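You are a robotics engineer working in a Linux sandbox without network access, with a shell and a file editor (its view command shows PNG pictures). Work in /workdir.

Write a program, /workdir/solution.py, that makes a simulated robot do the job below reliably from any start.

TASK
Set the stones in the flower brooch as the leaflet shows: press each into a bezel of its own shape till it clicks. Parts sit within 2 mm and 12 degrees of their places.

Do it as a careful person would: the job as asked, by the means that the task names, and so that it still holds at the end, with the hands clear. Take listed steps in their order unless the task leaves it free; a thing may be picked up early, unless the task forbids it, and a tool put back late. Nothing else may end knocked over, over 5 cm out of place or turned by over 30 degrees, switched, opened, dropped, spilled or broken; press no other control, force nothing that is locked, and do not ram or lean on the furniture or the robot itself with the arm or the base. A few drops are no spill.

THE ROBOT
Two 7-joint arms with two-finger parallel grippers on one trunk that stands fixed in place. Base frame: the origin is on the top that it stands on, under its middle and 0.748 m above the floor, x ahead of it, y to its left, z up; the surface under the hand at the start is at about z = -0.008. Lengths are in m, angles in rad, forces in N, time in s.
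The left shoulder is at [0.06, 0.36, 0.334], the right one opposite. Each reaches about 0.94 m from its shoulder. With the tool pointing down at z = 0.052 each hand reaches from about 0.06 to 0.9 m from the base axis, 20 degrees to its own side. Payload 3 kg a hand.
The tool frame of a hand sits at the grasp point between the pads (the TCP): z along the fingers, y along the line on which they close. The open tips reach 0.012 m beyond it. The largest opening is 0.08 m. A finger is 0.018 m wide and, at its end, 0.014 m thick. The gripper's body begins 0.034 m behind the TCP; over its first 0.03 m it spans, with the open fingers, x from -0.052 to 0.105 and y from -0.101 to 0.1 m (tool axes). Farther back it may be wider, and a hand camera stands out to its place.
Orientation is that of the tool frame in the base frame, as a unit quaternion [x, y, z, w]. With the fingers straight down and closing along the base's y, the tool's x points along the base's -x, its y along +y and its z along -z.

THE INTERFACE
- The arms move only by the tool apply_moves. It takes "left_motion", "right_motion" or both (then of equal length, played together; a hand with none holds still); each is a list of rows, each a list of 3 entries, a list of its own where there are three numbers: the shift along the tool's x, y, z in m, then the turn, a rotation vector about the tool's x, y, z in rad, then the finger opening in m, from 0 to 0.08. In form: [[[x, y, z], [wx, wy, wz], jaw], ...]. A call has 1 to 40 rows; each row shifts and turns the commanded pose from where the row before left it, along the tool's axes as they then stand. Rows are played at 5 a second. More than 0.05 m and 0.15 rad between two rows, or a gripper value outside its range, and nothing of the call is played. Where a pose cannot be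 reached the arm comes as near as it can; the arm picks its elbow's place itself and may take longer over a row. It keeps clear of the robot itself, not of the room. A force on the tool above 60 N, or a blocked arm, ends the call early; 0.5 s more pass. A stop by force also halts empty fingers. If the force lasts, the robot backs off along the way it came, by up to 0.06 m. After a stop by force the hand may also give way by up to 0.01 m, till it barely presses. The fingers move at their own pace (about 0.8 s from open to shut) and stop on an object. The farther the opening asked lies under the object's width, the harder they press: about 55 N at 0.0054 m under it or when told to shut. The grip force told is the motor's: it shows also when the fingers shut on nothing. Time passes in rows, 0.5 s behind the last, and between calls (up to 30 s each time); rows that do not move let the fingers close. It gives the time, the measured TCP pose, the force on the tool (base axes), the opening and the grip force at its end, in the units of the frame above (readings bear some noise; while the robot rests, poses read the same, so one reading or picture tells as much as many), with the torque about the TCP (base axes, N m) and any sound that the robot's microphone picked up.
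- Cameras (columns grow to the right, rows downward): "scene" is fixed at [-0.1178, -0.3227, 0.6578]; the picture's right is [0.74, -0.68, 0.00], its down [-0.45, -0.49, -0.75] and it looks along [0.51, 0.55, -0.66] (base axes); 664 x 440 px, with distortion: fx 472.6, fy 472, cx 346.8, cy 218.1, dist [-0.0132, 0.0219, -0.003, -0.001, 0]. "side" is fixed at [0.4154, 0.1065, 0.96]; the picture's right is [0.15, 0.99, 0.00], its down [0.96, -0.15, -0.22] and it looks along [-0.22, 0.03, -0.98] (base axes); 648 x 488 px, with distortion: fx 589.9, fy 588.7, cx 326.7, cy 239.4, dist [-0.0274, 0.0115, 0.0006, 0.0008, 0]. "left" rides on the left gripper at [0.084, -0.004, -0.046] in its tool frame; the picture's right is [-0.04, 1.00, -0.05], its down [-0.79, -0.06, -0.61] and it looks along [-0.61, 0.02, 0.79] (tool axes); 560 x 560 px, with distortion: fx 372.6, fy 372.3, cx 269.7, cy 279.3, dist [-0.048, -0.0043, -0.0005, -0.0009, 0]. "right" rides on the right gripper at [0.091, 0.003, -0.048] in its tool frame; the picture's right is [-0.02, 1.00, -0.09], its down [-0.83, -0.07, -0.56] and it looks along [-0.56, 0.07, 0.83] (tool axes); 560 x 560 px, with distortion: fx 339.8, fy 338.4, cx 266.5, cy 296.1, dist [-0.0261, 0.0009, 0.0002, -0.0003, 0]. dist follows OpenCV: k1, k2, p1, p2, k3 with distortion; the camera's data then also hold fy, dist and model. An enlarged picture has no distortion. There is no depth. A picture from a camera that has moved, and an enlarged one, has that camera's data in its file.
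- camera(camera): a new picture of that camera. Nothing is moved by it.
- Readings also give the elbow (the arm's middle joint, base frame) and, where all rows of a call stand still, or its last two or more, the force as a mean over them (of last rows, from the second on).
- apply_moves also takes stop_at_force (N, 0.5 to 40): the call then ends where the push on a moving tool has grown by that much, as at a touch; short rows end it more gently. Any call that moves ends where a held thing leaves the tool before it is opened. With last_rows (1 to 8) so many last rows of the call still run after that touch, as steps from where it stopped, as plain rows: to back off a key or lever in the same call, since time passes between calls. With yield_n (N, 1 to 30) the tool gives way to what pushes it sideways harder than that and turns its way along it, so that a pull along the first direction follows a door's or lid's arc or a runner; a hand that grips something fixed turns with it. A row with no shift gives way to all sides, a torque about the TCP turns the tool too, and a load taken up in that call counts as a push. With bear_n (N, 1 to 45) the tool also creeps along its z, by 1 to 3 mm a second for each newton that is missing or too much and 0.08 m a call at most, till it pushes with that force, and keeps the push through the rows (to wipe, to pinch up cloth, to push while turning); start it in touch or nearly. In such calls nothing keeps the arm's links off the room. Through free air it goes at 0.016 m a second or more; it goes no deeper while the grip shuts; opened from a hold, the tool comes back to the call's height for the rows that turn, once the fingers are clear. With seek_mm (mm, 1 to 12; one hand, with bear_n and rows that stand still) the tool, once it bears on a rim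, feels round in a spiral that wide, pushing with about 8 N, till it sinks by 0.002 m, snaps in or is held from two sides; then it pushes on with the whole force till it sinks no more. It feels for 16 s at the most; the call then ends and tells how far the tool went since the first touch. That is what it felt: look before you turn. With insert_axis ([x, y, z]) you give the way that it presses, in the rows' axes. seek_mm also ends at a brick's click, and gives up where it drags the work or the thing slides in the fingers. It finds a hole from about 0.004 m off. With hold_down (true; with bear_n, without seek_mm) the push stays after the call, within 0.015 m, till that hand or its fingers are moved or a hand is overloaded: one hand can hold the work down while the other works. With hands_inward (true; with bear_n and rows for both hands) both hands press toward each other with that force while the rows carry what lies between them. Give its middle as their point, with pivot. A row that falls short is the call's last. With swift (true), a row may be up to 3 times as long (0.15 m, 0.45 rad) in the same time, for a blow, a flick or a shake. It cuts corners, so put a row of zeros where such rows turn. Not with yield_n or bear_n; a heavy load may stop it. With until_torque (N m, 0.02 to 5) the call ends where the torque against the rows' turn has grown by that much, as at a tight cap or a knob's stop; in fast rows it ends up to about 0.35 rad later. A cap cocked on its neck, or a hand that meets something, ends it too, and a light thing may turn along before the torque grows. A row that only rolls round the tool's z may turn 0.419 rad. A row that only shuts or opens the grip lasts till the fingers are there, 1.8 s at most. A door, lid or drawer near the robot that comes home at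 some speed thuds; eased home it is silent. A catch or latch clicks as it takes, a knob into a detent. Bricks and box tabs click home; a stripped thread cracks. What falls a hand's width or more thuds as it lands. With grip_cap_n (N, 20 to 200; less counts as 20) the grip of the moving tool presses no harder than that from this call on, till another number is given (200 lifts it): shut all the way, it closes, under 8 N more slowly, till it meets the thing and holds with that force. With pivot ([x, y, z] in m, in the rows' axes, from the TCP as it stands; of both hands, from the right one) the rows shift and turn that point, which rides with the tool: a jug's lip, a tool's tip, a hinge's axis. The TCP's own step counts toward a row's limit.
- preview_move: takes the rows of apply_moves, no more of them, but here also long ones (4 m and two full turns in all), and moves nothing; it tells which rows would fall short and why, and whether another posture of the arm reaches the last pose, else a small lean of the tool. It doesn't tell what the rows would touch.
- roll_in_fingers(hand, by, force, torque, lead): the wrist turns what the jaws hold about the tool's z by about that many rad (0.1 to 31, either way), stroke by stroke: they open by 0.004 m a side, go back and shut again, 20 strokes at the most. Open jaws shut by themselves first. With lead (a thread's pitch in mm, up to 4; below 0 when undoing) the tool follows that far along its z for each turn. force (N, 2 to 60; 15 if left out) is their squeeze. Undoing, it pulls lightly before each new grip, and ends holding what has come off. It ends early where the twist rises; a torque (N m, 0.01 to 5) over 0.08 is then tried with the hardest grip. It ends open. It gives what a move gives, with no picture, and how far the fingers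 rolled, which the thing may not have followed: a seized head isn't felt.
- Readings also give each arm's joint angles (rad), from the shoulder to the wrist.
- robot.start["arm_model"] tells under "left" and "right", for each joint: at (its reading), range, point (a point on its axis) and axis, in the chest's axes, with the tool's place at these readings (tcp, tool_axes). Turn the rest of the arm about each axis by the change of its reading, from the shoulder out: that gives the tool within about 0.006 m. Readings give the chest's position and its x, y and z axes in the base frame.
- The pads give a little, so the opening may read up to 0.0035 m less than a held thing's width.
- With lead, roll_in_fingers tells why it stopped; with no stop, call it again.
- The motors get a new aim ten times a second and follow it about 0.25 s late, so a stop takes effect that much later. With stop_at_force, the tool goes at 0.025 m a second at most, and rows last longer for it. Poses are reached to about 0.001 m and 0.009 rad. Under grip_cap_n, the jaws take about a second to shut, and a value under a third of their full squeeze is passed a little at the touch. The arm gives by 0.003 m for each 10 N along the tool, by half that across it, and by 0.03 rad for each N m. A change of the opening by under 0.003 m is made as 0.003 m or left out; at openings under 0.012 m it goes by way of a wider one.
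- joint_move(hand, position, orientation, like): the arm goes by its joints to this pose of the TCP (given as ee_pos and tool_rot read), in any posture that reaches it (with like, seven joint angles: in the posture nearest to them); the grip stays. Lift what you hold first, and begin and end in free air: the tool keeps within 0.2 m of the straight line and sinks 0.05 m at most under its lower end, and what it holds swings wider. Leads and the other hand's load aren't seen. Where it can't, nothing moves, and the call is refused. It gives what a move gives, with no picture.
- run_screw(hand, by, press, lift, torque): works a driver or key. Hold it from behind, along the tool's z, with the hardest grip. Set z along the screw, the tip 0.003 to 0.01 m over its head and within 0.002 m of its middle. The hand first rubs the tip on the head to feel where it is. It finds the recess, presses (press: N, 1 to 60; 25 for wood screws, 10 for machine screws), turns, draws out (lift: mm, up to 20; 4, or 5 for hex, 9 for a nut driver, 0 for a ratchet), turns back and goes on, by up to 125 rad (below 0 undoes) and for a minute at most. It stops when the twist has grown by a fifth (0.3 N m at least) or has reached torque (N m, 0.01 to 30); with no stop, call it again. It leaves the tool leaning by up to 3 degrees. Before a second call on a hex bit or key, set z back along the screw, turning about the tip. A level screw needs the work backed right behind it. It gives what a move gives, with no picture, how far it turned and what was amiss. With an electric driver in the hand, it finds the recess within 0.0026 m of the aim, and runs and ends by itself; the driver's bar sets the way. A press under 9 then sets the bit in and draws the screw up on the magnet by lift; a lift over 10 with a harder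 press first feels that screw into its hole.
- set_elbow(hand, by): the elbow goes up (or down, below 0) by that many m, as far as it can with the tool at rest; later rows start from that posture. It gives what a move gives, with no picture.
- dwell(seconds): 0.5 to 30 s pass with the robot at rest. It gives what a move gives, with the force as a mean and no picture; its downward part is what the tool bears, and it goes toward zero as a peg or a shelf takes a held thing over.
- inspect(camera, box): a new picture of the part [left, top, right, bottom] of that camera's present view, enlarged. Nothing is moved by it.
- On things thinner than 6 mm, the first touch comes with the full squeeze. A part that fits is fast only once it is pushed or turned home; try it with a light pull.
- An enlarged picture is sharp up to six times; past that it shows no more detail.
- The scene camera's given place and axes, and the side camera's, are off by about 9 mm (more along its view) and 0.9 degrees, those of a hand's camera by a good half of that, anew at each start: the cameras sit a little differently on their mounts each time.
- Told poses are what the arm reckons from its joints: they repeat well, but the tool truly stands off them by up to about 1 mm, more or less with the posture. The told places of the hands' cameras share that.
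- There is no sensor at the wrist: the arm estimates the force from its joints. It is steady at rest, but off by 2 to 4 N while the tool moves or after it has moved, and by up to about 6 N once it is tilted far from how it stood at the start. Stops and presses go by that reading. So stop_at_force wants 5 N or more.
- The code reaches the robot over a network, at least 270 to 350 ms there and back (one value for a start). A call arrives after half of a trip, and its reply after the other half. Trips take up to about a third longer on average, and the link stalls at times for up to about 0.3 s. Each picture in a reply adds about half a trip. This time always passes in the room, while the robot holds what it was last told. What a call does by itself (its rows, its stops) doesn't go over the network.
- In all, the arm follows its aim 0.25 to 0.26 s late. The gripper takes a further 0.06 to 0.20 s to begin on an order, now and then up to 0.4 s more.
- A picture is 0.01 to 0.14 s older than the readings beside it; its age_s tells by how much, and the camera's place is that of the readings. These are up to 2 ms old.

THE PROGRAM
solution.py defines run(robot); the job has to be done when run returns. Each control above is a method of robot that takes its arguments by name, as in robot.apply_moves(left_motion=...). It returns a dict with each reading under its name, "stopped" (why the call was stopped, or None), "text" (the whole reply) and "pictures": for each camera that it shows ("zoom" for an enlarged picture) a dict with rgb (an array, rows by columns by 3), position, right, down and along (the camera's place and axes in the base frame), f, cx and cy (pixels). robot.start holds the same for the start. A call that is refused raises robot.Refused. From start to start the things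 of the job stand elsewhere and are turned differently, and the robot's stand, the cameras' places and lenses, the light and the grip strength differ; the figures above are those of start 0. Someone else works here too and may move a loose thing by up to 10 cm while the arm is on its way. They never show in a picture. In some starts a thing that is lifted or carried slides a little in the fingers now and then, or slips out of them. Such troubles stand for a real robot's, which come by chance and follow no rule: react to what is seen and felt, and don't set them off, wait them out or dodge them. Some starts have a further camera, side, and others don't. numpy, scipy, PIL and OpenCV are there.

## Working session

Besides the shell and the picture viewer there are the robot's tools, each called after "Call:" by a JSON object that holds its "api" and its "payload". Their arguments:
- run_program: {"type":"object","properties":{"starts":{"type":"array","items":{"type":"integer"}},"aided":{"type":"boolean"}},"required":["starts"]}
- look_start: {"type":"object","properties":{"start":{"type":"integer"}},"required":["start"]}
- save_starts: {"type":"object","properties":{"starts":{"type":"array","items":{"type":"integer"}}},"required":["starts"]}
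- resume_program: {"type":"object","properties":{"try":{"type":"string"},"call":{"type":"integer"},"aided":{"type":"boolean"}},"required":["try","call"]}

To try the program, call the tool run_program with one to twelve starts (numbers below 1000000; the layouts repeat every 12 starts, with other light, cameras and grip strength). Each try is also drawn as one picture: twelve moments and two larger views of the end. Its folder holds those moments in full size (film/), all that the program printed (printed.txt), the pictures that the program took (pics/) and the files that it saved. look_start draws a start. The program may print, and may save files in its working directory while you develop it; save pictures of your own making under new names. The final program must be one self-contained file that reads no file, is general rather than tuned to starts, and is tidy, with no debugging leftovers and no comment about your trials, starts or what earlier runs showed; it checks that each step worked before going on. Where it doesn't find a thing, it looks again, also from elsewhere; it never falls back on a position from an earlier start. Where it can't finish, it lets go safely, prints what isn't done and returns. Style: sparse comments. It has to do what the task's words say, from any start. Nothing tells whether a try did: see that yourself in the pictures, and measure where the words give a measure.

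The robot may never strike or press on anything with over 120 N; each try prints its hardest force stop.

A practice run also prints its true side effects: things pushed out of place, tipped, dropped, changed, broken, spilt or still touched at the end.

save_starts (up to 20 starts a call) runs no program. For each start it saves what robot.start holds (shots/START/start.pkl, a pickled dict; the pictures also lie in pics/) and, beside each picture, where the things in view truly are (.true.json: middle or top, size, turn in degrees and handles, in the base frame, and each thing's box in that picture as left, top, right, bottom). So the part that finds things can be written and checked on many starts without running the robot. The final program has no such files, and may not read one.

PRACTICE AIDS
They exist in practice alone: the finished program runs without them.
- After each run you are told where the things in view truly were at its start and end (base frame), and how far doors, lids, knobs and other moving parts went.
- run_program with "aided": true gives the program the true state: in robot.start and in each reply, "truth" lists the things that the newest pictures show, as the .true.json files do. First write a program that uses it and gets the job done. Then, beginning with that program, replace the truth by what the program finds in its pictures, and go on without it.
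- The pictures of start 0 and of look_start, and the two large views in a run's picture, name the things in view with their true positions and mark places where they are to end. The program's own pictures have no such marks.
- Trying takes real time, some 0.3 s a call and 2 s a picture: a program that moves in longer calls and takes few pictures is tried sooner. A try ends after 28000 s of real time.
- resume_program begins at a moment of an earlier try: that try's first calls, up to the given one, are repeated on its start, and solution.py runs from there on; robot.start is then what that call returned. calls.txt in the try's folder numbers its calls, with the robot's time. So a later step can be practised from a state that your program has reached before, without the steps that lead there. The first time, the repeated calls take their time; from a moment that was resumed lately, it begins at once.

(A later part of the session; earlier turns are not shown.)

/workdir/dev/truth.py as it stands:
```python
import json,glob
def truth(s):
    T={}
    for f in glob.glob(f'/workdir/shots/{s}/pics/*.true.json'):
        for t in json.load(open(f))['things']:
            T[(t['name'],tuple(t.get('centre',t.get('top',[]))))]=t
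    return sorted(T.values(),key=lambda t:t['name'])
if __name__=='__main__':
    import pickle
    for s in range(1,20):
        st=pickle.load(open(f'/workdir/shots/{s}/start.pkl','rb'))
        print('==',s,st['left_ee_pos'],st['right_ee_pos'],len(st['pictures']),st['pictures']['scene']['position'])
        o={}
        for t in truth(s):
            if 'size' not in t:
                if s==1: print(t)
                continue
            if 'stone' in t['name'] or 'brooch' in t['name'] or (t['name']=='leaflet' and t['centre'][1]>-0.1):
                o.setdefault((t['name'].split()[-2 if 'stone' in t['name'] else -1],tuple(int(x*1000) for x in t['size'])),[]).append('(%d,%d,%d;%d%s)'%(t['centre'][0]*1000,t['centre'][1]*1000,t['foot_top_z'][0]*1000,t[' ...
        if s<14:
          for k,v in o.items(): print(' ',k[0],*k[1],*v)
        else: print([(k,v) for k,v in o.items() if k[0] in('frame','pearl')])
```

View /workdir/runs/002_start1/pics/000_scene.png

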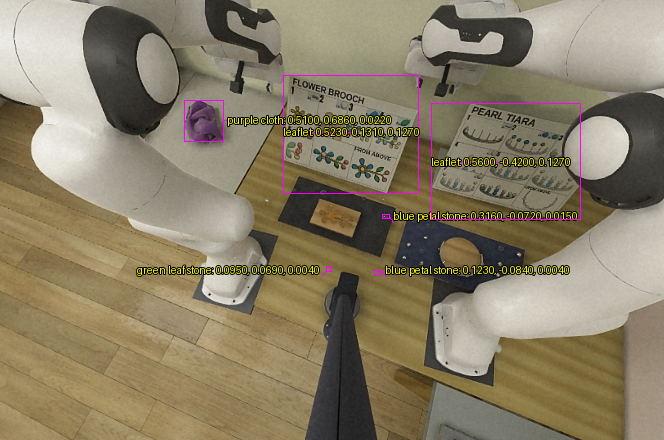

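```bash
cd /workdir; cat shots/13/pics/000_scene.true.json | python3 -c "
import json,sys
for t in json.load(sys.stdin)['things']:
    if 'stone' not in t['name']: print(t)" | cut -c1-300; python3 -c "
import sys; sys.path.insert(0,'dev')
from truth import truth
import collections
c=collections.Counter()
for s in range(20):
    for t in truth(s): c[t['name'],tuple(t)]+=1
for k in c: print(k,c[k])
" | cut -c1-150
```

```text
{'name': 'brooch pearl', 'centre': [0.272, 0.338, 0.005], 'size': [0.014, 0.014, 0.012], 'yaw': 172.0, 'tilt': 95, 'foot_top_z': [-0.005, 0.015], 'box': [238, 221, 246, 230]}
{'name': 'leaflet', 'centre': [0.523, 0.131, 0.127], 'size': [0.405, 0.186, 0.256], 'yaw': -96.0, 'tilt': 0, 'foot_top_z': [-0.001, 0.255], 'box': [305, 57, 545, 289]}
{'name': 'pink tiara crystal', 'centre': [0.322, -0.168, 0.015], 'size': [0.013, 0.013, 0.01], 'yaw': -56.0, 'tilt': 0, 'foot_top_z': [0.01, 0.02]}
{'name': 'green tiara crystal', 'centre': [0.318, -0.216, 0.015], 'size': [0.013, 0.013, 0.01], 'yaw': -76.0, 'tilt': 0, 'foot_top_z': [0.01, 0.02]}
{'name': 'purple cloth', 'centre': [0.51, 0.686, 0.022], 'corners': [[0.433, 0.685, 0.019], [0.463, 0.595, 0.011], [0.622, 0.724, 0.012], [0.594, 0.792, -0.001]], 'top_z': 0.056, 'own_corners': [[0.502, 0.698, -0.001], [0.463, 0.595, 0.011], [0.465, 0.647, 0.055], [0.594, 0.792, -0.001]], 'lies_open
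{'name': 'black project board', 'centre': [0.283, 0.089, 0.011], 'size': [0.366, 0.188, 0.024], 'yaw': -96.0, 'tilt': 0, 'foot_top_z': [-0.001, 0.023], 'box': [237, 213, 468, 382]}
{'name': 'brooch frame', 'centre': [0.265, 0.09, 0.023], 'size': [0.119, 0.069, 0.009], 'yaw': -96.0, 'tilt': 0, 'foot_top_z': [0.019, 0.028], 'box': [308, 259, 371, 304]}
('blue petal stone', ('name', 'centre', 'size', 'yaw', 'tilt', 'foot_top_z')) 86
('brooch frame', ('name', 'centre', 'size', 'yaw', 'tilt', 'foot_top_z')) 6
('brooch pearl', ('name', 'centre', 'size', 'yaw', 'tilt', 'foot_top_z')) 11
('green leaf stone', ('name', 'centre', 'size', 'yaw', 'tilt', 'foot_top_z')) 32
('green tiara crystal', ('name', 'centre', 'size', 'yaw', 'tilt', 'foot_top_z')) 18
('leaflet', ('name', 'centre', 'size', 'yaw', 'tilt', 'foot_top_z', 'box')) 20
('pink bud stone', ('name', 'centre', 'size', 'yaw', 'tilt', 'foot_top_z')) 35
('pink tiara crystal', ('name', 'centre', 'size', 'yaw', 'tilt', 'foot_top_z')) 19
('round tiara pearl', ('name', 'centre', 'size', 'yaw', 'tilt', 'foot_top_z')) 16
('leaflet', ('name', 'centre', 'size', 'yaw', 'tilt', 'foot_top_z')) 14
('purple cloth', ('name', 'centre', 'corners', 'top_z', 'own_corners', 'lies_open', 'box')) 9
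('blue petal stone', ('name', 'centre', 'size', 'yaw', 'tilt', 'foot_top_z', 'box')) 14
('brooch pearl', ('name', 'centre', 'size', 'yaw', 'tilt', 'foot_top_z', 'box')) 9
('green leaf stone', ('name', 'centre', 'size', 'yaw', 'tilt', 'foot_top_z', 'box')) 8
('pink bud stone', ('name', 'centre', 'size', 'yaw', 'tilt', 'foot_top_z', 'box')) 5
('brooch frame', ('name', 'centre', 'size', 'yaw', 'tilt', 'foot_top_z', 'box')) 5
('black project board', ('name', 'centre', 'size', 'yaw', 'tilt', 'foot_top_z', 'box')) 8
('blue project board', ('name', 'centre', 'size', 'yaw', 'tilt', 'foot_top_z')) 1
```

```bash
cd /workdir; cat > dev/base.py <<'E'
import numpy as np, cv2, pickle, time
from scipy.spatial.transform import Rotation as Rot

DOWN = np.diag([-1.0, 1.0, -1.0])
def rz(a): return Rot.from_rotvec([0, 0, a]).as_matrix()
def unit(v): v = np.asarray(v, float); return v / np.linalg.norm(v)

def project(pic, P):
    d = np.asarray(P, float) - pic['position']
    z = d @ pic['along']
    x, y = d @ pic['right'] / z, d @ pic['down'] / z
    if pic.get('dist') is not None:
        k1, k2, p1, p2, k3 = pic['dist']
        r = x * x + y * y
        g = 1 + r * (k1 + r * (k2 + r * k3))
        x, y = x * g + 2 * p1 * x * y + p2 * (r + 2 * x * x), y * g + p1 * (r + 2 * y * y) + 2 * p2 * x * y
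    return np.stack([pic['f'] * x + pic['cx'], pic.get('fy', pic['f']) * y + pic['cy']], -1)

class Rig:
    def __init__(s, robot):
        s.r = robot; s.last = robot.start; s.log = []
        s.truth = {}
        s.mount = {}
        for h in ('left', 'right'):
            p, R = s.pose(h)
            c = robot.start['pictures'].get(h) or robot.camera(camera=h)['pictures'][h]
            s.mount[h] = (R.T @ (c['position'] - p), R.T @ np.stack([c['right'], c['down'], c['along']], 1))
    def pose(s, h):
        return np.array(s.last[h + '_ee_pos']), Rot.from_quat(s.last[h + '_tool_rot']).as_matrix()
    def rows(s, h, p, R, jaw, step=0.04, turn=0.14, frm=None):
        p0, R0 = frm or s.pose(h)
        w = Rot.from_matrix(R0.T @ R).as_rotvec()
        n = int(max(1, np.ceil(np.linalg.norm(p - p0) / step), np.ceil(np.linalg.norm(w) / turn)))
        return [[((R0 @ Rot.from_rotvec(w * i / n).as_matrix()).T @ (p - p0) / n).tolist(), (w / n).tolist(), float(jaw)] for i in range(n)]
    def go(s, h, p, R, jaw=0.08, step=0.04, **kw):
        rows = s.rows(h, np.array(p, float), R, jaw, step)
        for i in range(0, len(rows), 40):
            s.last = s.r.apply_moves(**{h + '_motion': rows[i:i + 40]}, **kw)
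            if s.last['stopped']: print('STOP', s.last['stopped']); break
        p1, R1 = s.pose(h)
        print('go', h, np.round(p, 4), 'err', np.round((p1 - p) * 1e3, 1), np.round(Rot.from_matrix(R.T @ R1).as_rotvec(), 3), s.last[h+'_ft_force'], s.last[h+'_width'], list(s.last['pictures']))
        return s.last
    def campose(s, h, eye, target, yaw):
        # tool pose that puts the camera at eye, looking at target, with the tool's yaw about as given
        t, M = s.mount[h]
        R0 = rz(yaw) @ DOWN
        a, b = R0 @ M[:, 2], unit(np.array(target) - eye)
        R = Rot.align_vectors([b], [a])[0].as_matrix() @ R0
        return eye - R @ t, R
    def shot(s, cam, tag=''):
        o = s.r.camera(camera=cam); pic = o['pictures'][cam]
        s.log.append((tag, cam, pic, o.get('truth'), {k: v for k, v in s.last.items() if k not in ('pictures','truth')}))
        return pic
    def zoom(s, cam, box, tag=''):
        o = s.r.inspect(camera=cam, box=[int(b) for b in box]); pic = o['pictures']['zoom']
        s.log.append((tag, cam, pic, o.get('truth'), {k: v for k, v in s.last.items() if k not in ('pictures','truth')}))
        return pic
    def zoom_at(s, cam, pic, P, rad, tag=''):
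        uv = project(pic, P); r = max(47, rad * pic['f'] / ((np.array(P) - pic['position']) @ pic['along']))
        H, W = pic['rgb'].shape[:2]
        u, v = np.clip(uv[0], r, W - r), np.clip(uv[1], r, H - r)
        return s.zoom(cam, [u - r, v - r, u + r, v + r], tag)
    def save(s):
        pickle.dump(s.log, open('log.pkl', 'wb'))
E
cat > dev/e1.py <<'E'
def run(robot):
    g = Rig(robot)
    T = robot.start['truth']
    print(type(T), str(T)[:300])
    o = robot.inspect(camera='scene', box=[330, 40, 570, 280]); print(o['text']); print({k: (v if k != 'rgb' else v.shape) for k, v in o['pictures']['zoom'].items()})
    o = g.go('right', [0.35, -0.30, 0.33], DOWN); print(o['text'])
    g.go('left', [0.38, 0.36, 0.33], DOWN)
    B = np.array([0.278, 0.115, 0.02])
    p, R = g.campose('left', B + [0, 0, 0.36], B, -np.pi / 2)
    o = robot.preview_move(left_motion=g.rows('left', p, R, 0.08)); print(o.keys(), o['text'])
    g.go('left', p, R)
    pic = g.shot('left', 'top')
    g.zoom_at('left', pic, B, 0.08, 'brooch')
    for P in ([0.349, 0.188, 0.009], [0.418, 0.073, -0.003], [0.356, 0.083, 0.009], [0.218, 0.045, 0.009], [0.215, 0.204, 0.011], [0.107, -0.045, -0.003]):
        g.zoom_at('left', pic, P, 0.02, 'stone')
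    for P in ([0.278, 0.14, 0.02], [0.349, 0.188, 0.009], [0.356, 0.083, 0.009], [0.218, 0.045, 0.009], [0.215, 0.204, 0.011]):
        o = g.go('left', np.array(P) + [0, 0.0, 0.04], rz(-np.pi / 2) @ DOWN, 0.05)
        pic = g.shot('left', 'near')
        g.zoom_at('left', pic, P, 0.02 if P[2] < 0.02 else 0.045, 'nearz')
    g.go('left', [0.28, 0.15, 0.15], rz(-np.pi / 2) @ DOWN, 0.0)
    pic = g.shot('left', 'shut')
    pic = g.shot('scene', 'sc')
    g.zoom_at('scene', pic, [0.28, 0.15, 0.15], 0.05)
    g.save()
E
cat dev/base.py dev/e1.py > solution.py
```

```text
(no output)
```

Call:
{"api": "run_program", "payload": {"starts": [0], "aided": true}}

```text
start 0: the program ran to its end; ended at 33 s after 32 calls; force stops 0; side effects: none; picture: runs/003_start0/film.png
truly, at the start (base frame, m): blue petal stone middle [0.447, 0.024, -0.003], turned -119.0 degrees; blue petal stone middle [0.103, 0.241, -0.003], turned -159.0 degrees; blue petal stone middle [0.351, -0.029, 0.009], turned -164.0 degrees; blue petal stone middle [0.418, 0.073, -0.003], turned -164.0 degrees; blue petal stone middle [0.349, 0.188, 0.009], turned 92.0 degrees; green leaf stone middle [0.356, 0.083, 0.009], turned -124.0 degrees; green leaf stone middle [0.365, 0.276, 0.009], turned -146.0 degrees; pink bud stone middle [0.218, 0.045, 0.009], turned 146.0 degrees; pink bud stone middle [0.107, -0.045, -0.003], turned -47.0 degrees; brooch pearl middle [0.215, 0.204, 0.011], turned -60.0 degrees; leaflet middle [0.579, 0.139, 0.127], turned -87.0 degrees; pink tiara crystal middle [0.389, -0.178, 0.008], turned -46.0 degrees; green tiara crystal middle [0.393, -0.226, 0.008], turned -66.0 degrees; brooch frame middle [0.278, 0.115, 0.018], turned -86.0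 degrees; round tiara pearl middle [0.303, -0.189, 0.009], turned -86.0 degrees; round tiara pearl middle [0.349, -0.23, 0.009], turned -86.0 degrees
truly, at the end (base frame, m): blue petal stone middle [0.447, 0.024, -0.003], turned -119.0 degrees; blue petal stone middle [0.103, 0.241, -0.003], turned -159.0 degrees; blue petal stone middle [0.351, -0.029, 0.009], turned -164.0 degrees; blue petal stone middle [0.418, 0.073, -0.003], turned -164.0 degrees; blue petal stone middle [0.349, 0.188, 0.009], turned 92.0 degrees; green leaf stone middle [0.356, 0.083, 0.009], turned -124.0 degrees; green leaf stone middle [0.365, 0.276, 0.009], turned -146.0 degrees; pink bud stone middle [0.218, 0.045, 0.009], turned 146.0 degrees; pink bud stone middle [0.107, -0.045, -0.003], turned -47.0 degrees; brooch pearl middle [0.215, 0.204, 0.011], turned -60.0 degrees; brooch frame middle [0.278, 0.115, 0.018], turned -86.0 degrees; black project board middle [0.299, 0.117, 0.005], turned -86.0 degrees; tiara band middle [0.315, -0.352, 0.024], turned -86.0 degrees; round tiara pearl middle [0.349, -0.23, 0.009], turned -86.0 degrees; green tiara crystal middle [0.3, -0.234, 0.008], turned -46.0 degrees; green tiara crystal middle [0.393, -0.226, 0.008], turned -66.0 degrees
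<class 'list'> [{'name': 'blue petal stone', 'centre': [0.447, 0.024, -0.003], 'size': [0.023, 0.015, 0.011], 'yaw': -119.0, 'tilt': 0, 'foot_top_z': [-0.008, 0.003]}, {'name': 'blue petal stone', 'centre': [0.103, 0.241, -0.003], 'size': [0.023, 0.015, 0.011], 'yaw': -159.0, 'tilt': 0, 'foot_top_z': [-0.008, 0.00
1.83 times; it has an f, cx and cy of its own
{'position': array([-0.1178, -0.3227,  0.6578]), 'right': array([ 0.7366, -0.6763,  0.    ]), 'down': array([-0.4466, -0.4864, -0.751 ]), 'along': array([ 0.5079,  0.5532, -0.6603]), 'f': 865.4, 'cx': 142.1, 'cy': 325.8, 'age_s': 0.091, 'rgb': (441, 664, 3)}
go right [ 0.35 -0.3   0.33] err [ 0.2 -0.1 -1.2] [-0.006 -0.004  0.   ] [0.5, 1.8, -1.6] 0.08 []
t: 2.8
left_ee_pos: [0.536, 0.3798, 0.3014]
left_tool_rot: [0.0, 1.0, 0.0, 0.0]
left_ft_force: [1.5, -0.2, -0.4]
left_ft_torque: [-0.06, 0.26, -0.29]
left_width: 0.08
left_gripper_force: 0.0
left_joint angles: [-0.058, -0.176, 0.016, 2.354, 0.002, 0.963, -0.044]
left_elbow: [0.086, 0.36, 0.66]
right_ee_pos: [0.3502, -0.3001, 0.3288]
right_tool_rot: [0.0, 1.0, 0.003, 0.002]
right_ft_force: [0.5, 1.8, -1.6]
right_ft_torque: [-0.09, 0.18, -0.03]
right_width: 0.08
right_gripper_force: 0.2
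right_joint angles: [0.37, -0.843, -0.155, 2.798, -0.122, 1.178, 0.312]
right_elbow: [-0.105, -0.4382, 0.605]
right joints allow a turn about the tool's z of: [2.443, -4.887]
chest position: [0.0001, -0.0, 0.3339]
chest axes: [[1.0, -0.0001, 0.0], [0.0001, 1.0, 0.0], [0.0, 0.0, 1.0]]
go left [0.38 0.36 0.33] err [-0.6 -0.1  0.1] [-0.002 -0.004 -0.002] [1.5, 0.2, -1.4] 0.08 []
dict_keys(['stopped', 'text', 'every row is in reach', 'truth', 'pictures']) every row is in reach
go left [0.2795 0.0758 0.2931] err [-0.  -0.3  1.1] [0.002 0.    0.008] [0.0, 1.5, -1.7] 0.08 []
go left [0.278 0.14  0.06 ] err [0.4 0.1 0.1] [-0.004  0.001 -0.003] [-0.5, 0.2, -1.5] 0.0499 []
go left [0.349 0.188 0.049] err [ 0.4  0.2 -1.2] [0.    0.    0.003] [1.4, -0.2, -1.7] 0.0499 []
go left [0.356 0.083 0.049] err [-0.3 -0.3  0.9] [-0.001  0.001  0.   ] [0.8, 1.3, -1.0] 0.0499 []
go left [0.218 0.045 0.049] err [ 0.8 -0.3  1.1] [-0.001 -0.004 -0.003] [0.4, -1.2, -0.5] 0.0499 []
go left [0.215 0.204 0.051] err [ 0.2 -0.1 -2.8] [0.003 0.    0.   ] [-0.5, -1.6, -1.4] 0.0499 []
go left [0.28 0.15 0.15] err [ -64.8   53.8 -101.9] [0.004 0.001 0.   ] [-0.4, -1.3, -1.5] 0.0 []
```

```bash
cd /workdir/runs/003_start0; ls . pics; cut -c1-250 calls.txt | tail -8; python3 -c "
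import pickle
L=pickle.load(open('log.pkl','rb'))
print(L[-1][4]['text'][:900]); print(L[-1][4].keys())
for l in L: print(l[0],l[2]['rgb'].shape,l[2]['f'])"
```

```text
.:
calls.txt
film
film.png
log.pkl
pics
printed.txt
solution.py

pics:
000_left.json
000_left.png
000_right.json
000_right.png
000_scene.json
000_scene.png
000_side.json
000_side.png
001_zoom.json
001_zoom.png
007_left.json
007_left.png
008_zoom.json
008_zoom.png
009_zoom.json
009_zoom.png
010_zoom.json
010_zoom.png
011_zoom.json
011_zoom.png
012_zoom.json
012_zoom.png
013_zoom.json
013_zoom.png
014_zoom.json
014_zoom.png
017_left.json
017_left.png
018_zoom.json
018_zoom.png
020_left.json
020_left.png
021_zoom.json
021_zoom.png
024_left.json
024_left.png
025_zoom.json
025_zoom.png
027_left.json
027_left.png
028_zoom.json
028_zoom.png
031_left.json
031_left.png
032_zoom.json
032_zoom.png
034_left.json
034_left.png
035_scene.json
035_scene.png
036_zoom.json
036_zoom.png
25 24.0 s inspect
26 28.3 s apply_moves
27 28.6 s camera
28 29.1 s inspect
29 30.9 s apply_moves
30 31.2 s camera
31 31.8 s camera
32 32.3 s inspect
t: 30.9
left_ee_pos: [0.2152, 0.2038, 0.0481]
left_tool_rot: [0.707, 0.707, -0.001, -0.002]
left_ft_force: [-0.4, -1.3, -1.5]
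left_ft_torque: [0.07, -0.15, -0.33]
left_width: 0.0
left_gripper_force: 37.7
left_joint angles: [1.864, 0.136, -0.639, 3.033, 1.555, 0.084, -1.897]
left_elbow: [0.0761, 0.242, 0.6382]
left hand out of reach, approached as far as the arm can: row 1 (row 1: joint 4 at its end (1 is at the shoulder); short by 0.034 m and 0.0 rad)
right_ee_pos: [0.3501, -0.3003, 0.329]
right_tool_rot: [0.0, 1.0, 0.0, 0.001]
right_ft_force: [0.0, 1.3, -2.1]
right_ft_torque: [0.04, -0.01, 0.01]
right_width: 0.08
right_gripper_force: 0.0
right_joint angles: [0.37, -0.841, -0.154, 2.796, -0.124, 1.182, 0.314]
right_elbow: [-0.1049, -0.4371, 0.6051]
left joints allow a turn about the tool's z of: [1.745, -3.84]
chest position: [0.0001, -0.0, 0.3339]
chest axes: [[1.0, 0.0, 0.0], [0.0, 1.0
dict_keys(['stopped', 'text', 't', 'left_ee_pos', 'left_tool_rot', 'left_ft_force', 'left_ft_torque', 'left_width', 'left_gripper_force', 'left_joint angles', 'left_elbow', 'left hand out of reach, approached as far as the arm can', 'right_ee_pos', 'right_tool_rot', 'right_ft_force', 'right_ft_torque', 'right_width', 'right_gripper_force', 'right_joint angles', 'right_elbow', "left joints allow a turn about the tool's z of", 'chest position', 'chest axes'])
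top (560, 560, 3) 372.6
brooch (560, 560, 3) 1257.2
stone (560, 560, 3) 2186.8
stone (560, 560, 3) 2154.4
stone (560, 560, 3) 2193.0
stone (560, 560, 3) 2193.0
stone (560, 560, 3) 2186.8
stone (560, 560, 3) 2086.7
near (560, 560, 3) 372.6
nearz (560, 560, 3) 724.2
near (560, 560, 3) 372.6
nearz (560, 560, 3) 1644.0
near (560, 560, 3) 372.6
nearz (560, 560, 3) 1658.0
near (560, 560, 3) 372.6
nearz (560, 560, 3) 1646.3
near (560, 560, 3) 372.6
nearz (560, 560, 3) 1604.3
shut (560, 560, 3) 372.6
sc (440, 664, 3) 472.6
 (441, 664, 3) 2212.9
```

View /workdir/runs/003_start0/film.png

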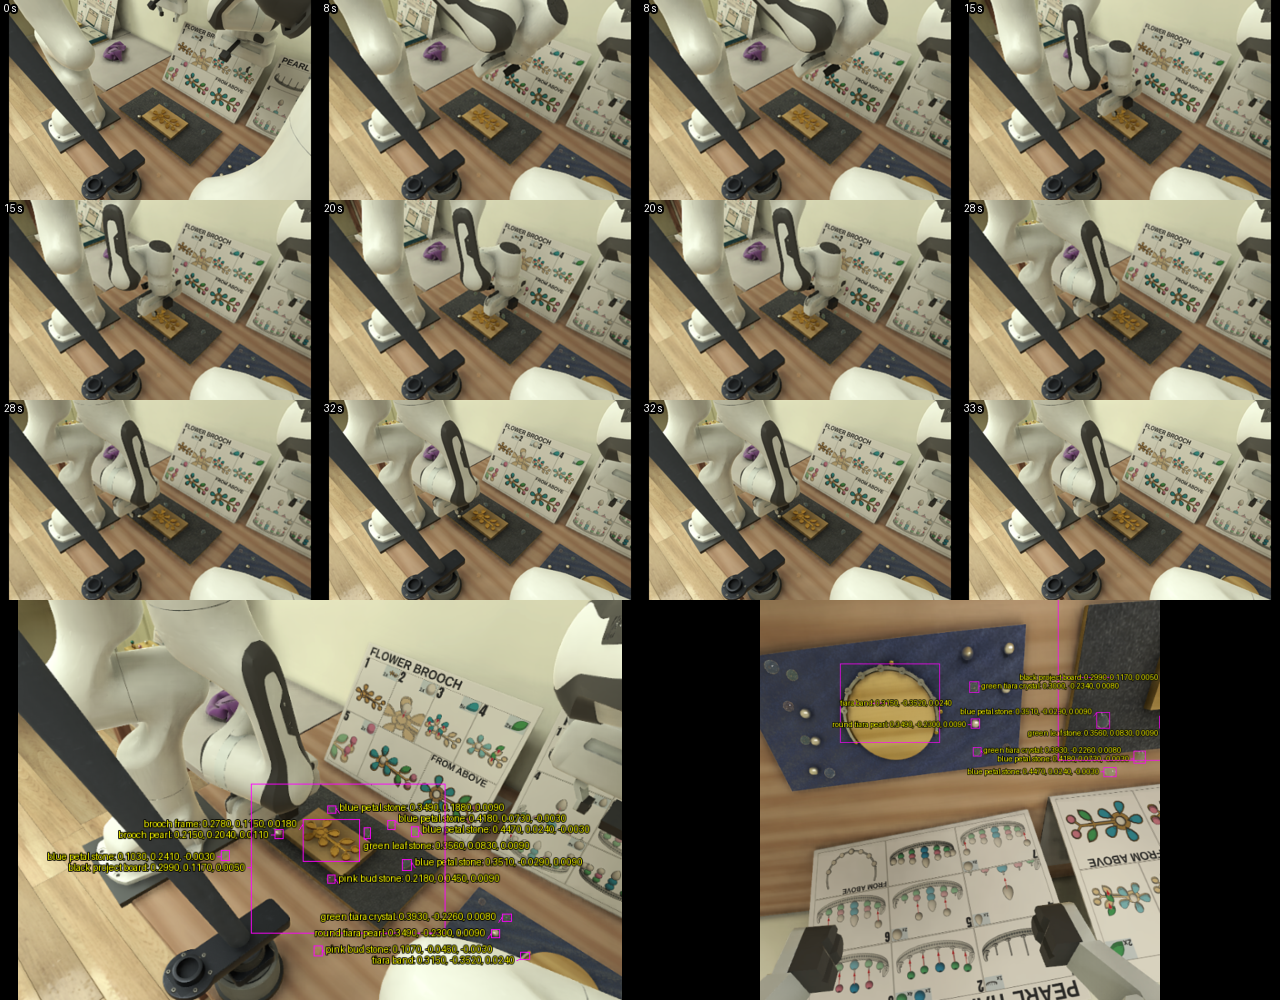

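```bash
cd /workdir; cat > dev/mont.py <<'E'
import sys
from PIL import Image
def mont(fs,out,cols=3,size=560):
    ims=[Image.open(f) if isinstance(f,str) else Image.fromarray(f) for f in fs]
    ims=[i.resize((size,int(i.height*size/i.width)),Image.LANCZOS) for i in ims]
    h=max(i.height for i in ims)
    M=Image.new('RGB',(size*min(cols,len(ims)),h*((len(ims)+cols-1)//cols)))
    for k,i in enumerate(ims): M.paste(i,(k%cols*size,k//cols*h))
    M.save(out)
if __name__=='__main__': mont(sys.argv[4:],sys.argv[1],int(sys.argv[2]),int(sys.argv[3]))
E
P=runs/003_start0/pics; python3 dev/mont.py tmp/a.png 3 560 $P/007_left.png $P/008_zoom.png $P/018_zoom.png $P/017_left.png $P/020_left.png $P/034_left.png;  python3 dev/mont.py tmp/b.png 5 380 $P/009_zoom.png $P/01[0-4]_zoom.png $P/021_zoom.png $P/025_zoom.png $P/028_zoom.png $P/032_zoom.png
```

```text
(no output)
```

View /workdir/tmp/a.png

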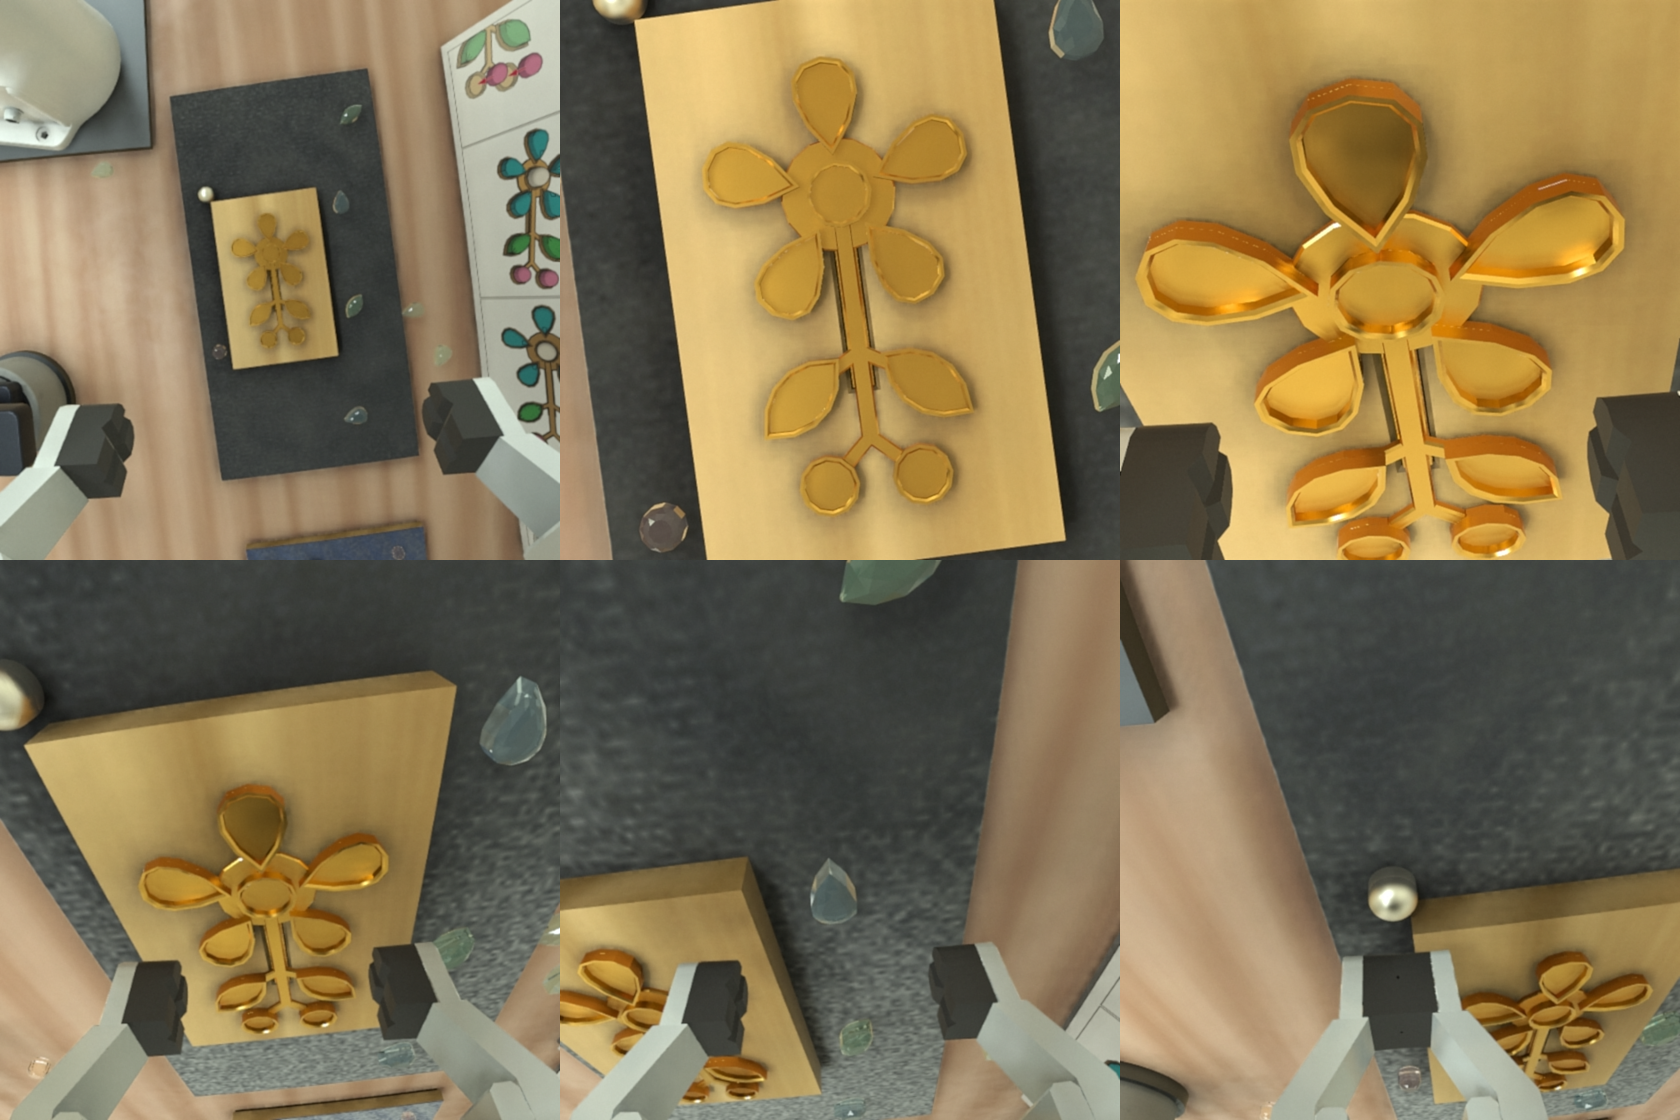

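View /workdir/tmp/b.png

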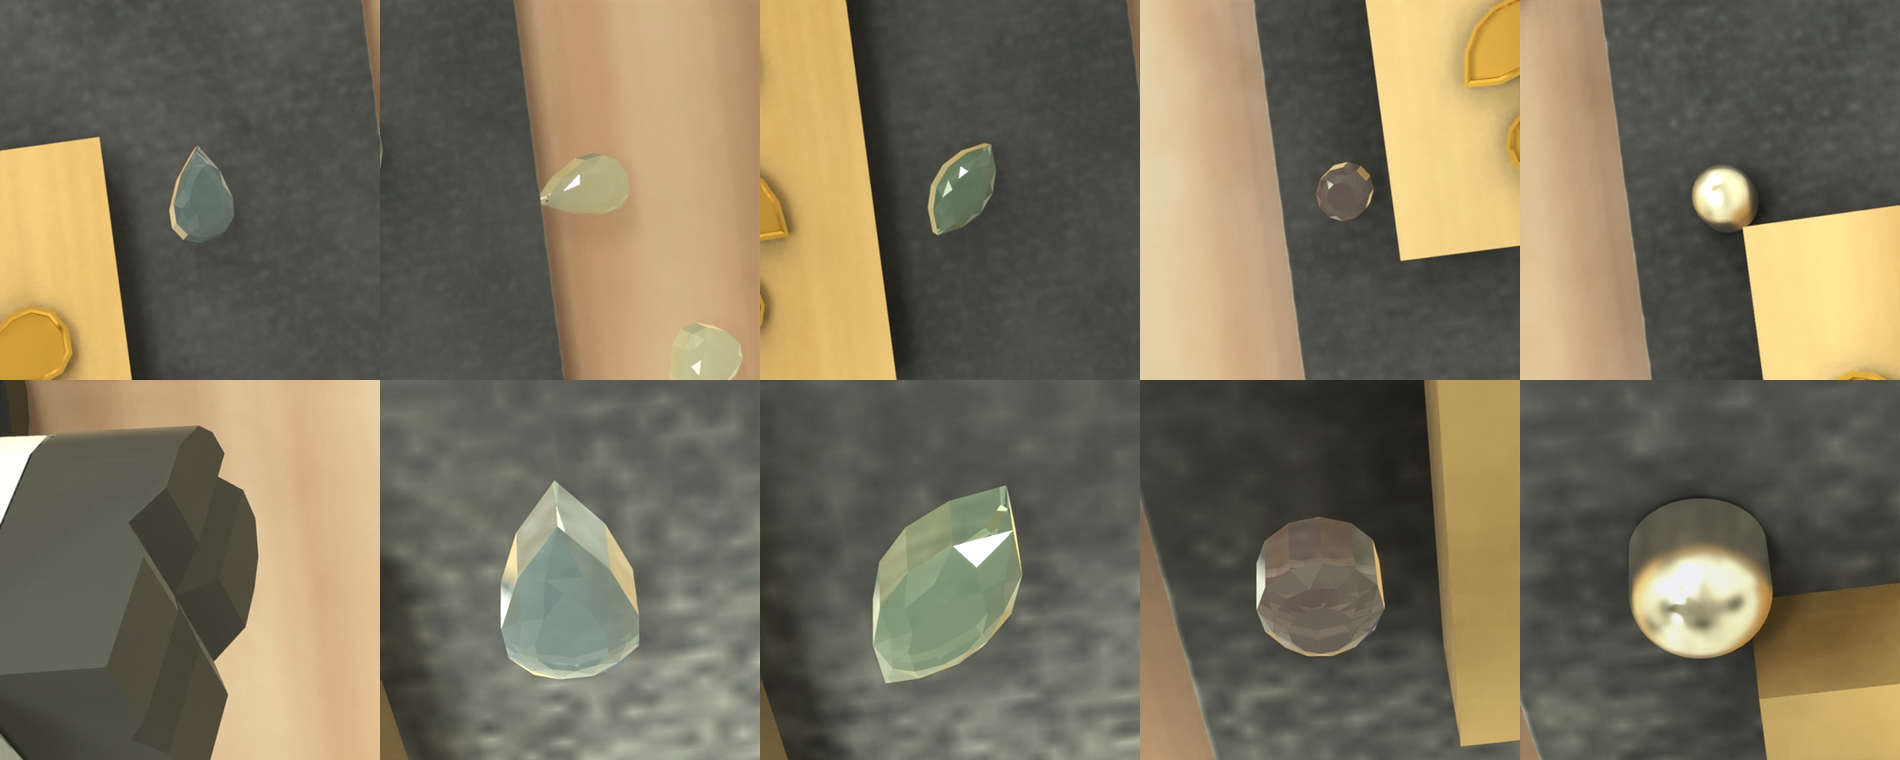

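```bash
cd /workdir; ls runs/003_start0/film; python3 - <<'E'
import sys; sys.path.insert(0,'dev')
from base import *
from truth import truth
from mont import mont
ims=[]
for s in (2,3,6,9,13,1):
    st=pickle.load(open(f'shots/{s}/start.pkl','rb'))
    t=[t for t in truth(s) if t['name']=='leaflet' and t['centre'][1]>-0.1][0]
    R=rz(np.radians(t['yaw'])); c=np.array(t['centre']); W,D,H=t['size']
    u,v=np.meshgrid(np.linspace(-.55,.55,600),np.linspace(1.05,-.05,400))
    P=np.stack([u*W,-D/2*(1-v),(v-.5)*H],-1)@R.T+c
    pic=st['pictures']['side' if s not in (13,1) else 'scene']
    uv=project(pic,P).astype(np.float32)
    ims.append(cv2.remap(pic['rgb'],uv[...,0],uv[...,1],cv2.INTER_CUBIC))
mont(ims,'tmp/a.png',3,600)
E
```

```text
00_0s.png
01_8s.png
02_8s.png
03_15s.png
04_15s.png
05_20s.png
06_20s.png
07_28s.png
08_28s.png
09_32s.png
10_32s.png
11_33s.png
```

View /workdir/tmp/a.png

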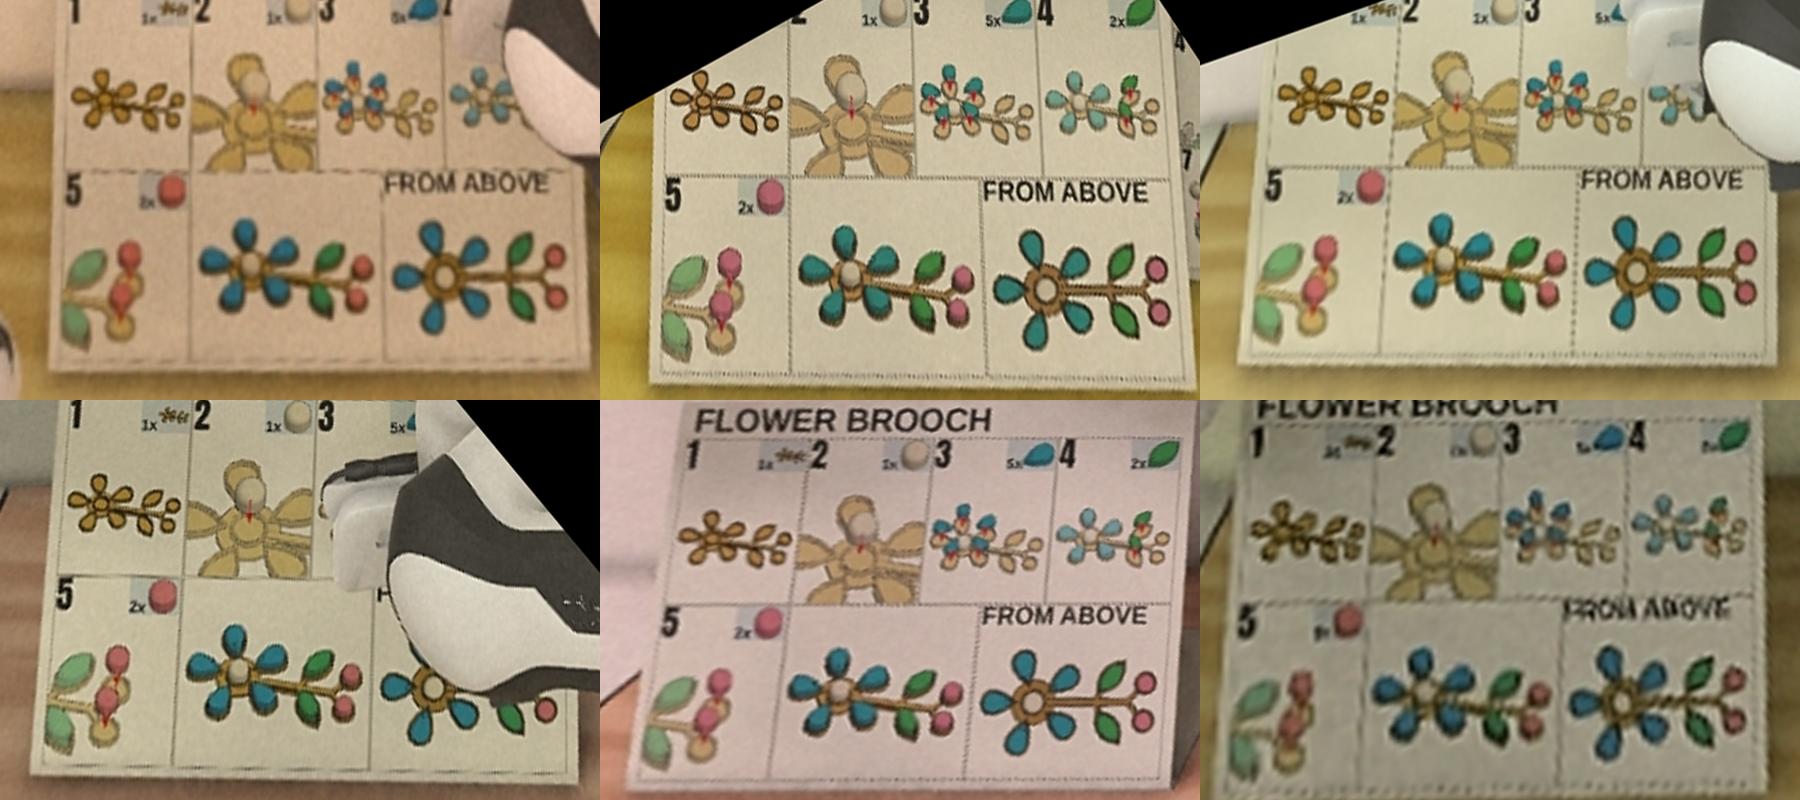

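```bash
cd /workdir; cat > dev/e2.py <<'E'
def run(robot):
    g = Rig(robot)
    g.go('left', [0.38, 0.50, 0.35], DOWN)
    g.go('right', [0.35, -0.10, 0.33], DOWN)
    h = 'right'
    B = np.array([0.278, 0.115, 0.02])
    def view(P, d, yaw, rad, tag, full=True):
        P = np.array(P)
        p, R = g.campose(h, P + d, P, yaw); g.go(h, p, R)
        pic = g.shot(h, tag + '_full')
        g.zoom_at(h, pic, P, rad, tag)
        return pic
    for yaw in (0, 1.0, -1.0, -2.0):
        view(B, [0, 0, 0.25], yaw, 0.11, 'block')
    view(B + [0, 0.028, 0], [0, 0, 0.25], -1.57, 0.042, 'flower')
    view(B + [0.003, -0.04, 0], [0, 0, 0.25], -1.57, 0.034, 'stem')
    S = dict(petal=[0.349, 0.188, 0.009], leaf=[0.356, 0.083, 0.009], bud=[0.218, 0.045, 0.009], pearl=[0.215, 0.204, 0.011])
    for n, P in S.items():
        view(P, [0, 0, 0.17], -1.57, 0.01, n + '_top')
    for n, P in list(S.items()) + [('br', B + [0, 0.028, 0]), ('bs', B + [0, -0.04, 0])]:
        for yaw in (-1.57, 0):
            R = rz(yaw) @ DOWN
            g.go(h, np.array(P) * [1, 1, 0] + [0, 0, 0.045] + R[:, 0] * 0.03, R)
            pic = g.shot(h, n + '_sidefull')
            g.zoom_at(h, pic, P, 0.017 if n in S else 0.04, n + '_side')
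    p = np.array([0.3, 0.1, 0.08])
    for i in range(4): g.go(h, p, DOWN)
    for i in range(3): g.go(h, p + [0.0005, 0, 0], DOWN)
    for i in range(3): g.go(h, p + [0.0005, 0, -0.01], DOWN)
    for i in range(2):
        o = robot.apply_moves(right_motion=[[[0, 0, 0], [0, 0, 0], 0.08]]); print(o['right_ee_pos'], o['right_tool_rot'])
    for i in range(5):
        o = robot.apply_moves(right_motion=[[[0.0003, 0, 0], [0, 0, 0], 0.08]]); print(o['right_ee_pos'], o['right_tool_rot'])
    for i in range(5):
        o = robot.apply_moves(right_motion=[[[-0.0003, 0, 0], [0, 0, 0], 0.08]]); print(o['right_ee_pos'], o['right_tool_rot'])
    g.last = o
    for w in (0.08, 0.05, 0.02, 0.0):
        g.go(h, [0.3, 0.1, 0.35], DOWN, w); g.go(h, [0.3, 0.1, 0.35], DOWN, w)
        pic = g.shot(h, 'fing_full'); p, R = g.pose(h)
        for sg in (-1, 1): g.zoom_at(h, pic, p + R @ [0, sg * (w / 2 + 0.006), 0], 0.02, 'fing')
    g.save()
E
cat dev/base.py dev/e2.py > solution.py
```

```text
(no output)
```

Call:
{"api": "run_program", "payload": {"starts": [0]}}

```text
start 0: the program ran to its end; ended at 129 s after 110 calls; force stops 0; side effects: none; picture: runs/004_start0/film.png
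truly, at the start (base frame, m): blue petal stone middle [0.447, 0.024, -0.003], turned -119.0 degrees; blue petal stone middle [0.103, 0.241, -0.003], turned -159.0 degrees; blue petal stone middle [0.351, -0.029, 0.009], turned -164.0 degrees; blue petal stone middle [0.418, 0.073, -0.003], turned -164.0 degrees; blue petal stone middle [0.349, 0.188, 0.009], turned 92.0 degrees; green leaf stone middle [0.356, 0.083, 0.009], turned -124.0 degrees; green leaf stone middle [0.365, 0.276, 0.009], turned -146.0 degrees; pink bud stone middle [0.218, 0.045, 0.009], turned 146.0 degrees; pink bud stone middle [0.107, -0.045, -0.003], turned -47.0 degrees; brooch pearl middle [0.215, 0.204, 0.011], turned -60.0 degrees; leaflet middle [0.579, 0.139, 0.127], turned -87.0 degrees; pink tiara crystal middle [0.389, -0.178, 0.008], turned -46.0 degrees; green tiara crystal middle [0.393, -0.226, 0.008], turned -66.0 degrees; brooch frame middle [0.278, 0.115, 0.018], turned -86.0 degrees; round tiara pearl middle [0.303, -0.189, 0.009], turned -86.0 degrees; round tiara pearl middle [0.349, -0.23, 0.009], turned -86.0 degrees
truly, at the end (base frame, m): blue petal stone middle [0.447, 0.024, -0.003], turned -119.0 degrees; blue petal stone middle [0.103, 0.241, -0.003], turned -159.0 degrees; blue petal stone middle [0.351, -0.029, 0.009], turned -164.0 degrees; blue petal stone middle [0.418, 0.073, -0.003], turned -164.0 degrees; blue petal stone middle [0.349, 0.188, 0.009], turned 92.0 degrees; green leaf stone middle [0.356, 0.083, 0.009], turned -124.0 degrees; green leaf stone middle [0.365, 0.276, 0.009], turned -146.0 degrees; pink bud stone middle [0.218, 0.045, 0.009], turned 146.0 degrees; pink bud stone middle [0.107, -0.045, -0.003], turned -47.0 degrees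; brooch pearl middle [0.215, 0.204, 0.011], turned -60.0 degrees; brooch frame middle [0.278, 0.115, 0.018], turned -86.0 degrees; black project board middle [0.299, 0.117, 0.005], turned -86.0 degrees; leaflet middle [0.579, 0.139, 0.127], turned -87.0 degrees; round tiara pearl middle [0.303, -0.189, 0.009], turned -86.0 degrees; pink tiara crystal middle [0.389, -0.178, 0.008], turned -46.0 degrees
-0.6  0.6  0.1] [-0.     0.006  0.004] [-1.0, -0.3, -1.4] 0.08 []
go right [0.248 0.075 0.045] err [0.6 0.1 0.4] [ 0.    -0.002 -0.002] [-0.7, 3.4, -2.2] 0.08 []
go right [0.3  0.1  0.08] err [-0.5 -0.7 -0.1] [0.004 0.    0.   ] [-2.0, -0.2, -1.4] 0.08 []
go right [0.3  0.1  0.08] err [-0.4  0.6 -0.3] [0.006 0.    0.002] [-1.6, -0.7, -0.6] 0.08 []
go right [0.3  0.1  0.08] err [ 0.5 -0.3 -0.4] [-0.01   0.     0.002] [-1.8, -0.3, -1.2] 0.08 []
go right [0.3  0.1  0.08] err [0.5 0.  0.5] [0.006 0.    0.002] [-1.6, -0.2, -0.7] 0.08 []
go right [0.3005 0.1    0.08  ] err [0.  0.1 0. ] [ 0.006  0.    -0.006] [-0.8, 0.3, 0.2] 0.08 []
go right [0.3005 0.1    0.08  ] err [-0.2 -0.1  0. ] [-0.008  0.     0.002] [-1.1, -0.4, 1.0] 0.08 []
go right [0.3005 0.1    0.08  ] err [-0.4  0.  -0.3] [0.006 0.    0.   ] [-1.4, 0.1, 0.0] 0.08 []
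go right [0.3005 0.1    0.07  ] err [ 0.1 -0.1  0.5] [-0.004  0.002  0.   ] [-0.5, -0.4, -2.0] 0.08 []
go right [0.3005 0.1    0.07  ] err [ 0.  -0.1  0.5] [-0.004  0.     0.   ] [-0.5, -0.4, -2.1] 0.08 []
go right [0.3005 0.1    0.07  ] err [-0.4  0.  -1.4] [ 0.002 -0.006 -0.002] [-0.3, 0.2, -2.4] 0.08 []
[0.3001, 0.1, 0.0687] [0.0, 1.0, -0.001, 0.003]
[0.3001, 0.1, 0.0687] [0.0, 1.0, -0.001, 0.003]
[0.3001, 0.1, 0.0687] [0.0, 1.0, -0.001, 0.003]
[0.3001, 0.1, 0.0687] [0.0, 1.0, -0.001, 0.003]
[0.2994, 0.1007, 0.0689] [0.0, 1.0, -0.001, 0.003]
[0.2995, 0.1007, 0.0689] [0.0, 1.0, -0.001, 0.003]
[0.2995, 0.1006, 0.0689] [0.0, 1.0, -0.001, 0.003]
[0.2995, 0.1007, 0.0689] [0.0, 1.0, -0.001, 0.003]
[0.2995, 0.1006, 0.0689] [0.0, 1.0, -0.001, 0.003]
[0.2995, 0.1006, 0.0689] [0.0, 1.0, -0.001, 0.003]
[0.2995, 0.1007, 0.0689] [0.0, 1.0, -0.001, 0.003]
[0.3004, 0.1001, 0.0688] [0.0, 1.0, -0.001, 0.003]
go right [0.3  0.1  0.35] err [ 0.9  0.2 -0.1] [ 0.004  0.    -0.002] [-2.6, 1.7, -0.8] 0.08 []
go right [0.3  0.1  0.35] err [0.6 0.7 0.4] [-0.002  0.006  0.   ] [-2.1, 2.7, 0.3] 0.08 []
go right [0.3  0.1  0.35] err [-0.3 -0.5  0.6] [0.004 0.    0.   ] [-1.9, 3.1, -0.6] 0.0499 []
go right [0.3  0.1  0.35] err [ 0.7 -0.1 -0.6] [-0.002 -0.008  0.   ] [-2.1, 3.1, 0.2] 0.0499 []
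go right [0.3  0.1  0.35] err [-1.   0.1  0.2] [-0.002  0.006  0.   ] [-1.2, 1.8, -0.6] 0.02 []
go right [0.3  0.1  0.35] err [0.9 0.3 0.3] [-0.002  0.006  0.   ] [-2.2, 2.0, -0.5] 0.02 []
go right [0.3  0.1  0.35] err [ 0.  -0.3 -0.3] [-0.002 -0.006  0.   ] [-1.7, 0.6, -0.5] 0.0 []
go right [0.3  0.1  0.35] err [-0.7  0.7 -0.5] [0.004 0.    0.   ] [-0.5, 0.4, -0.9] 0.0 []
```

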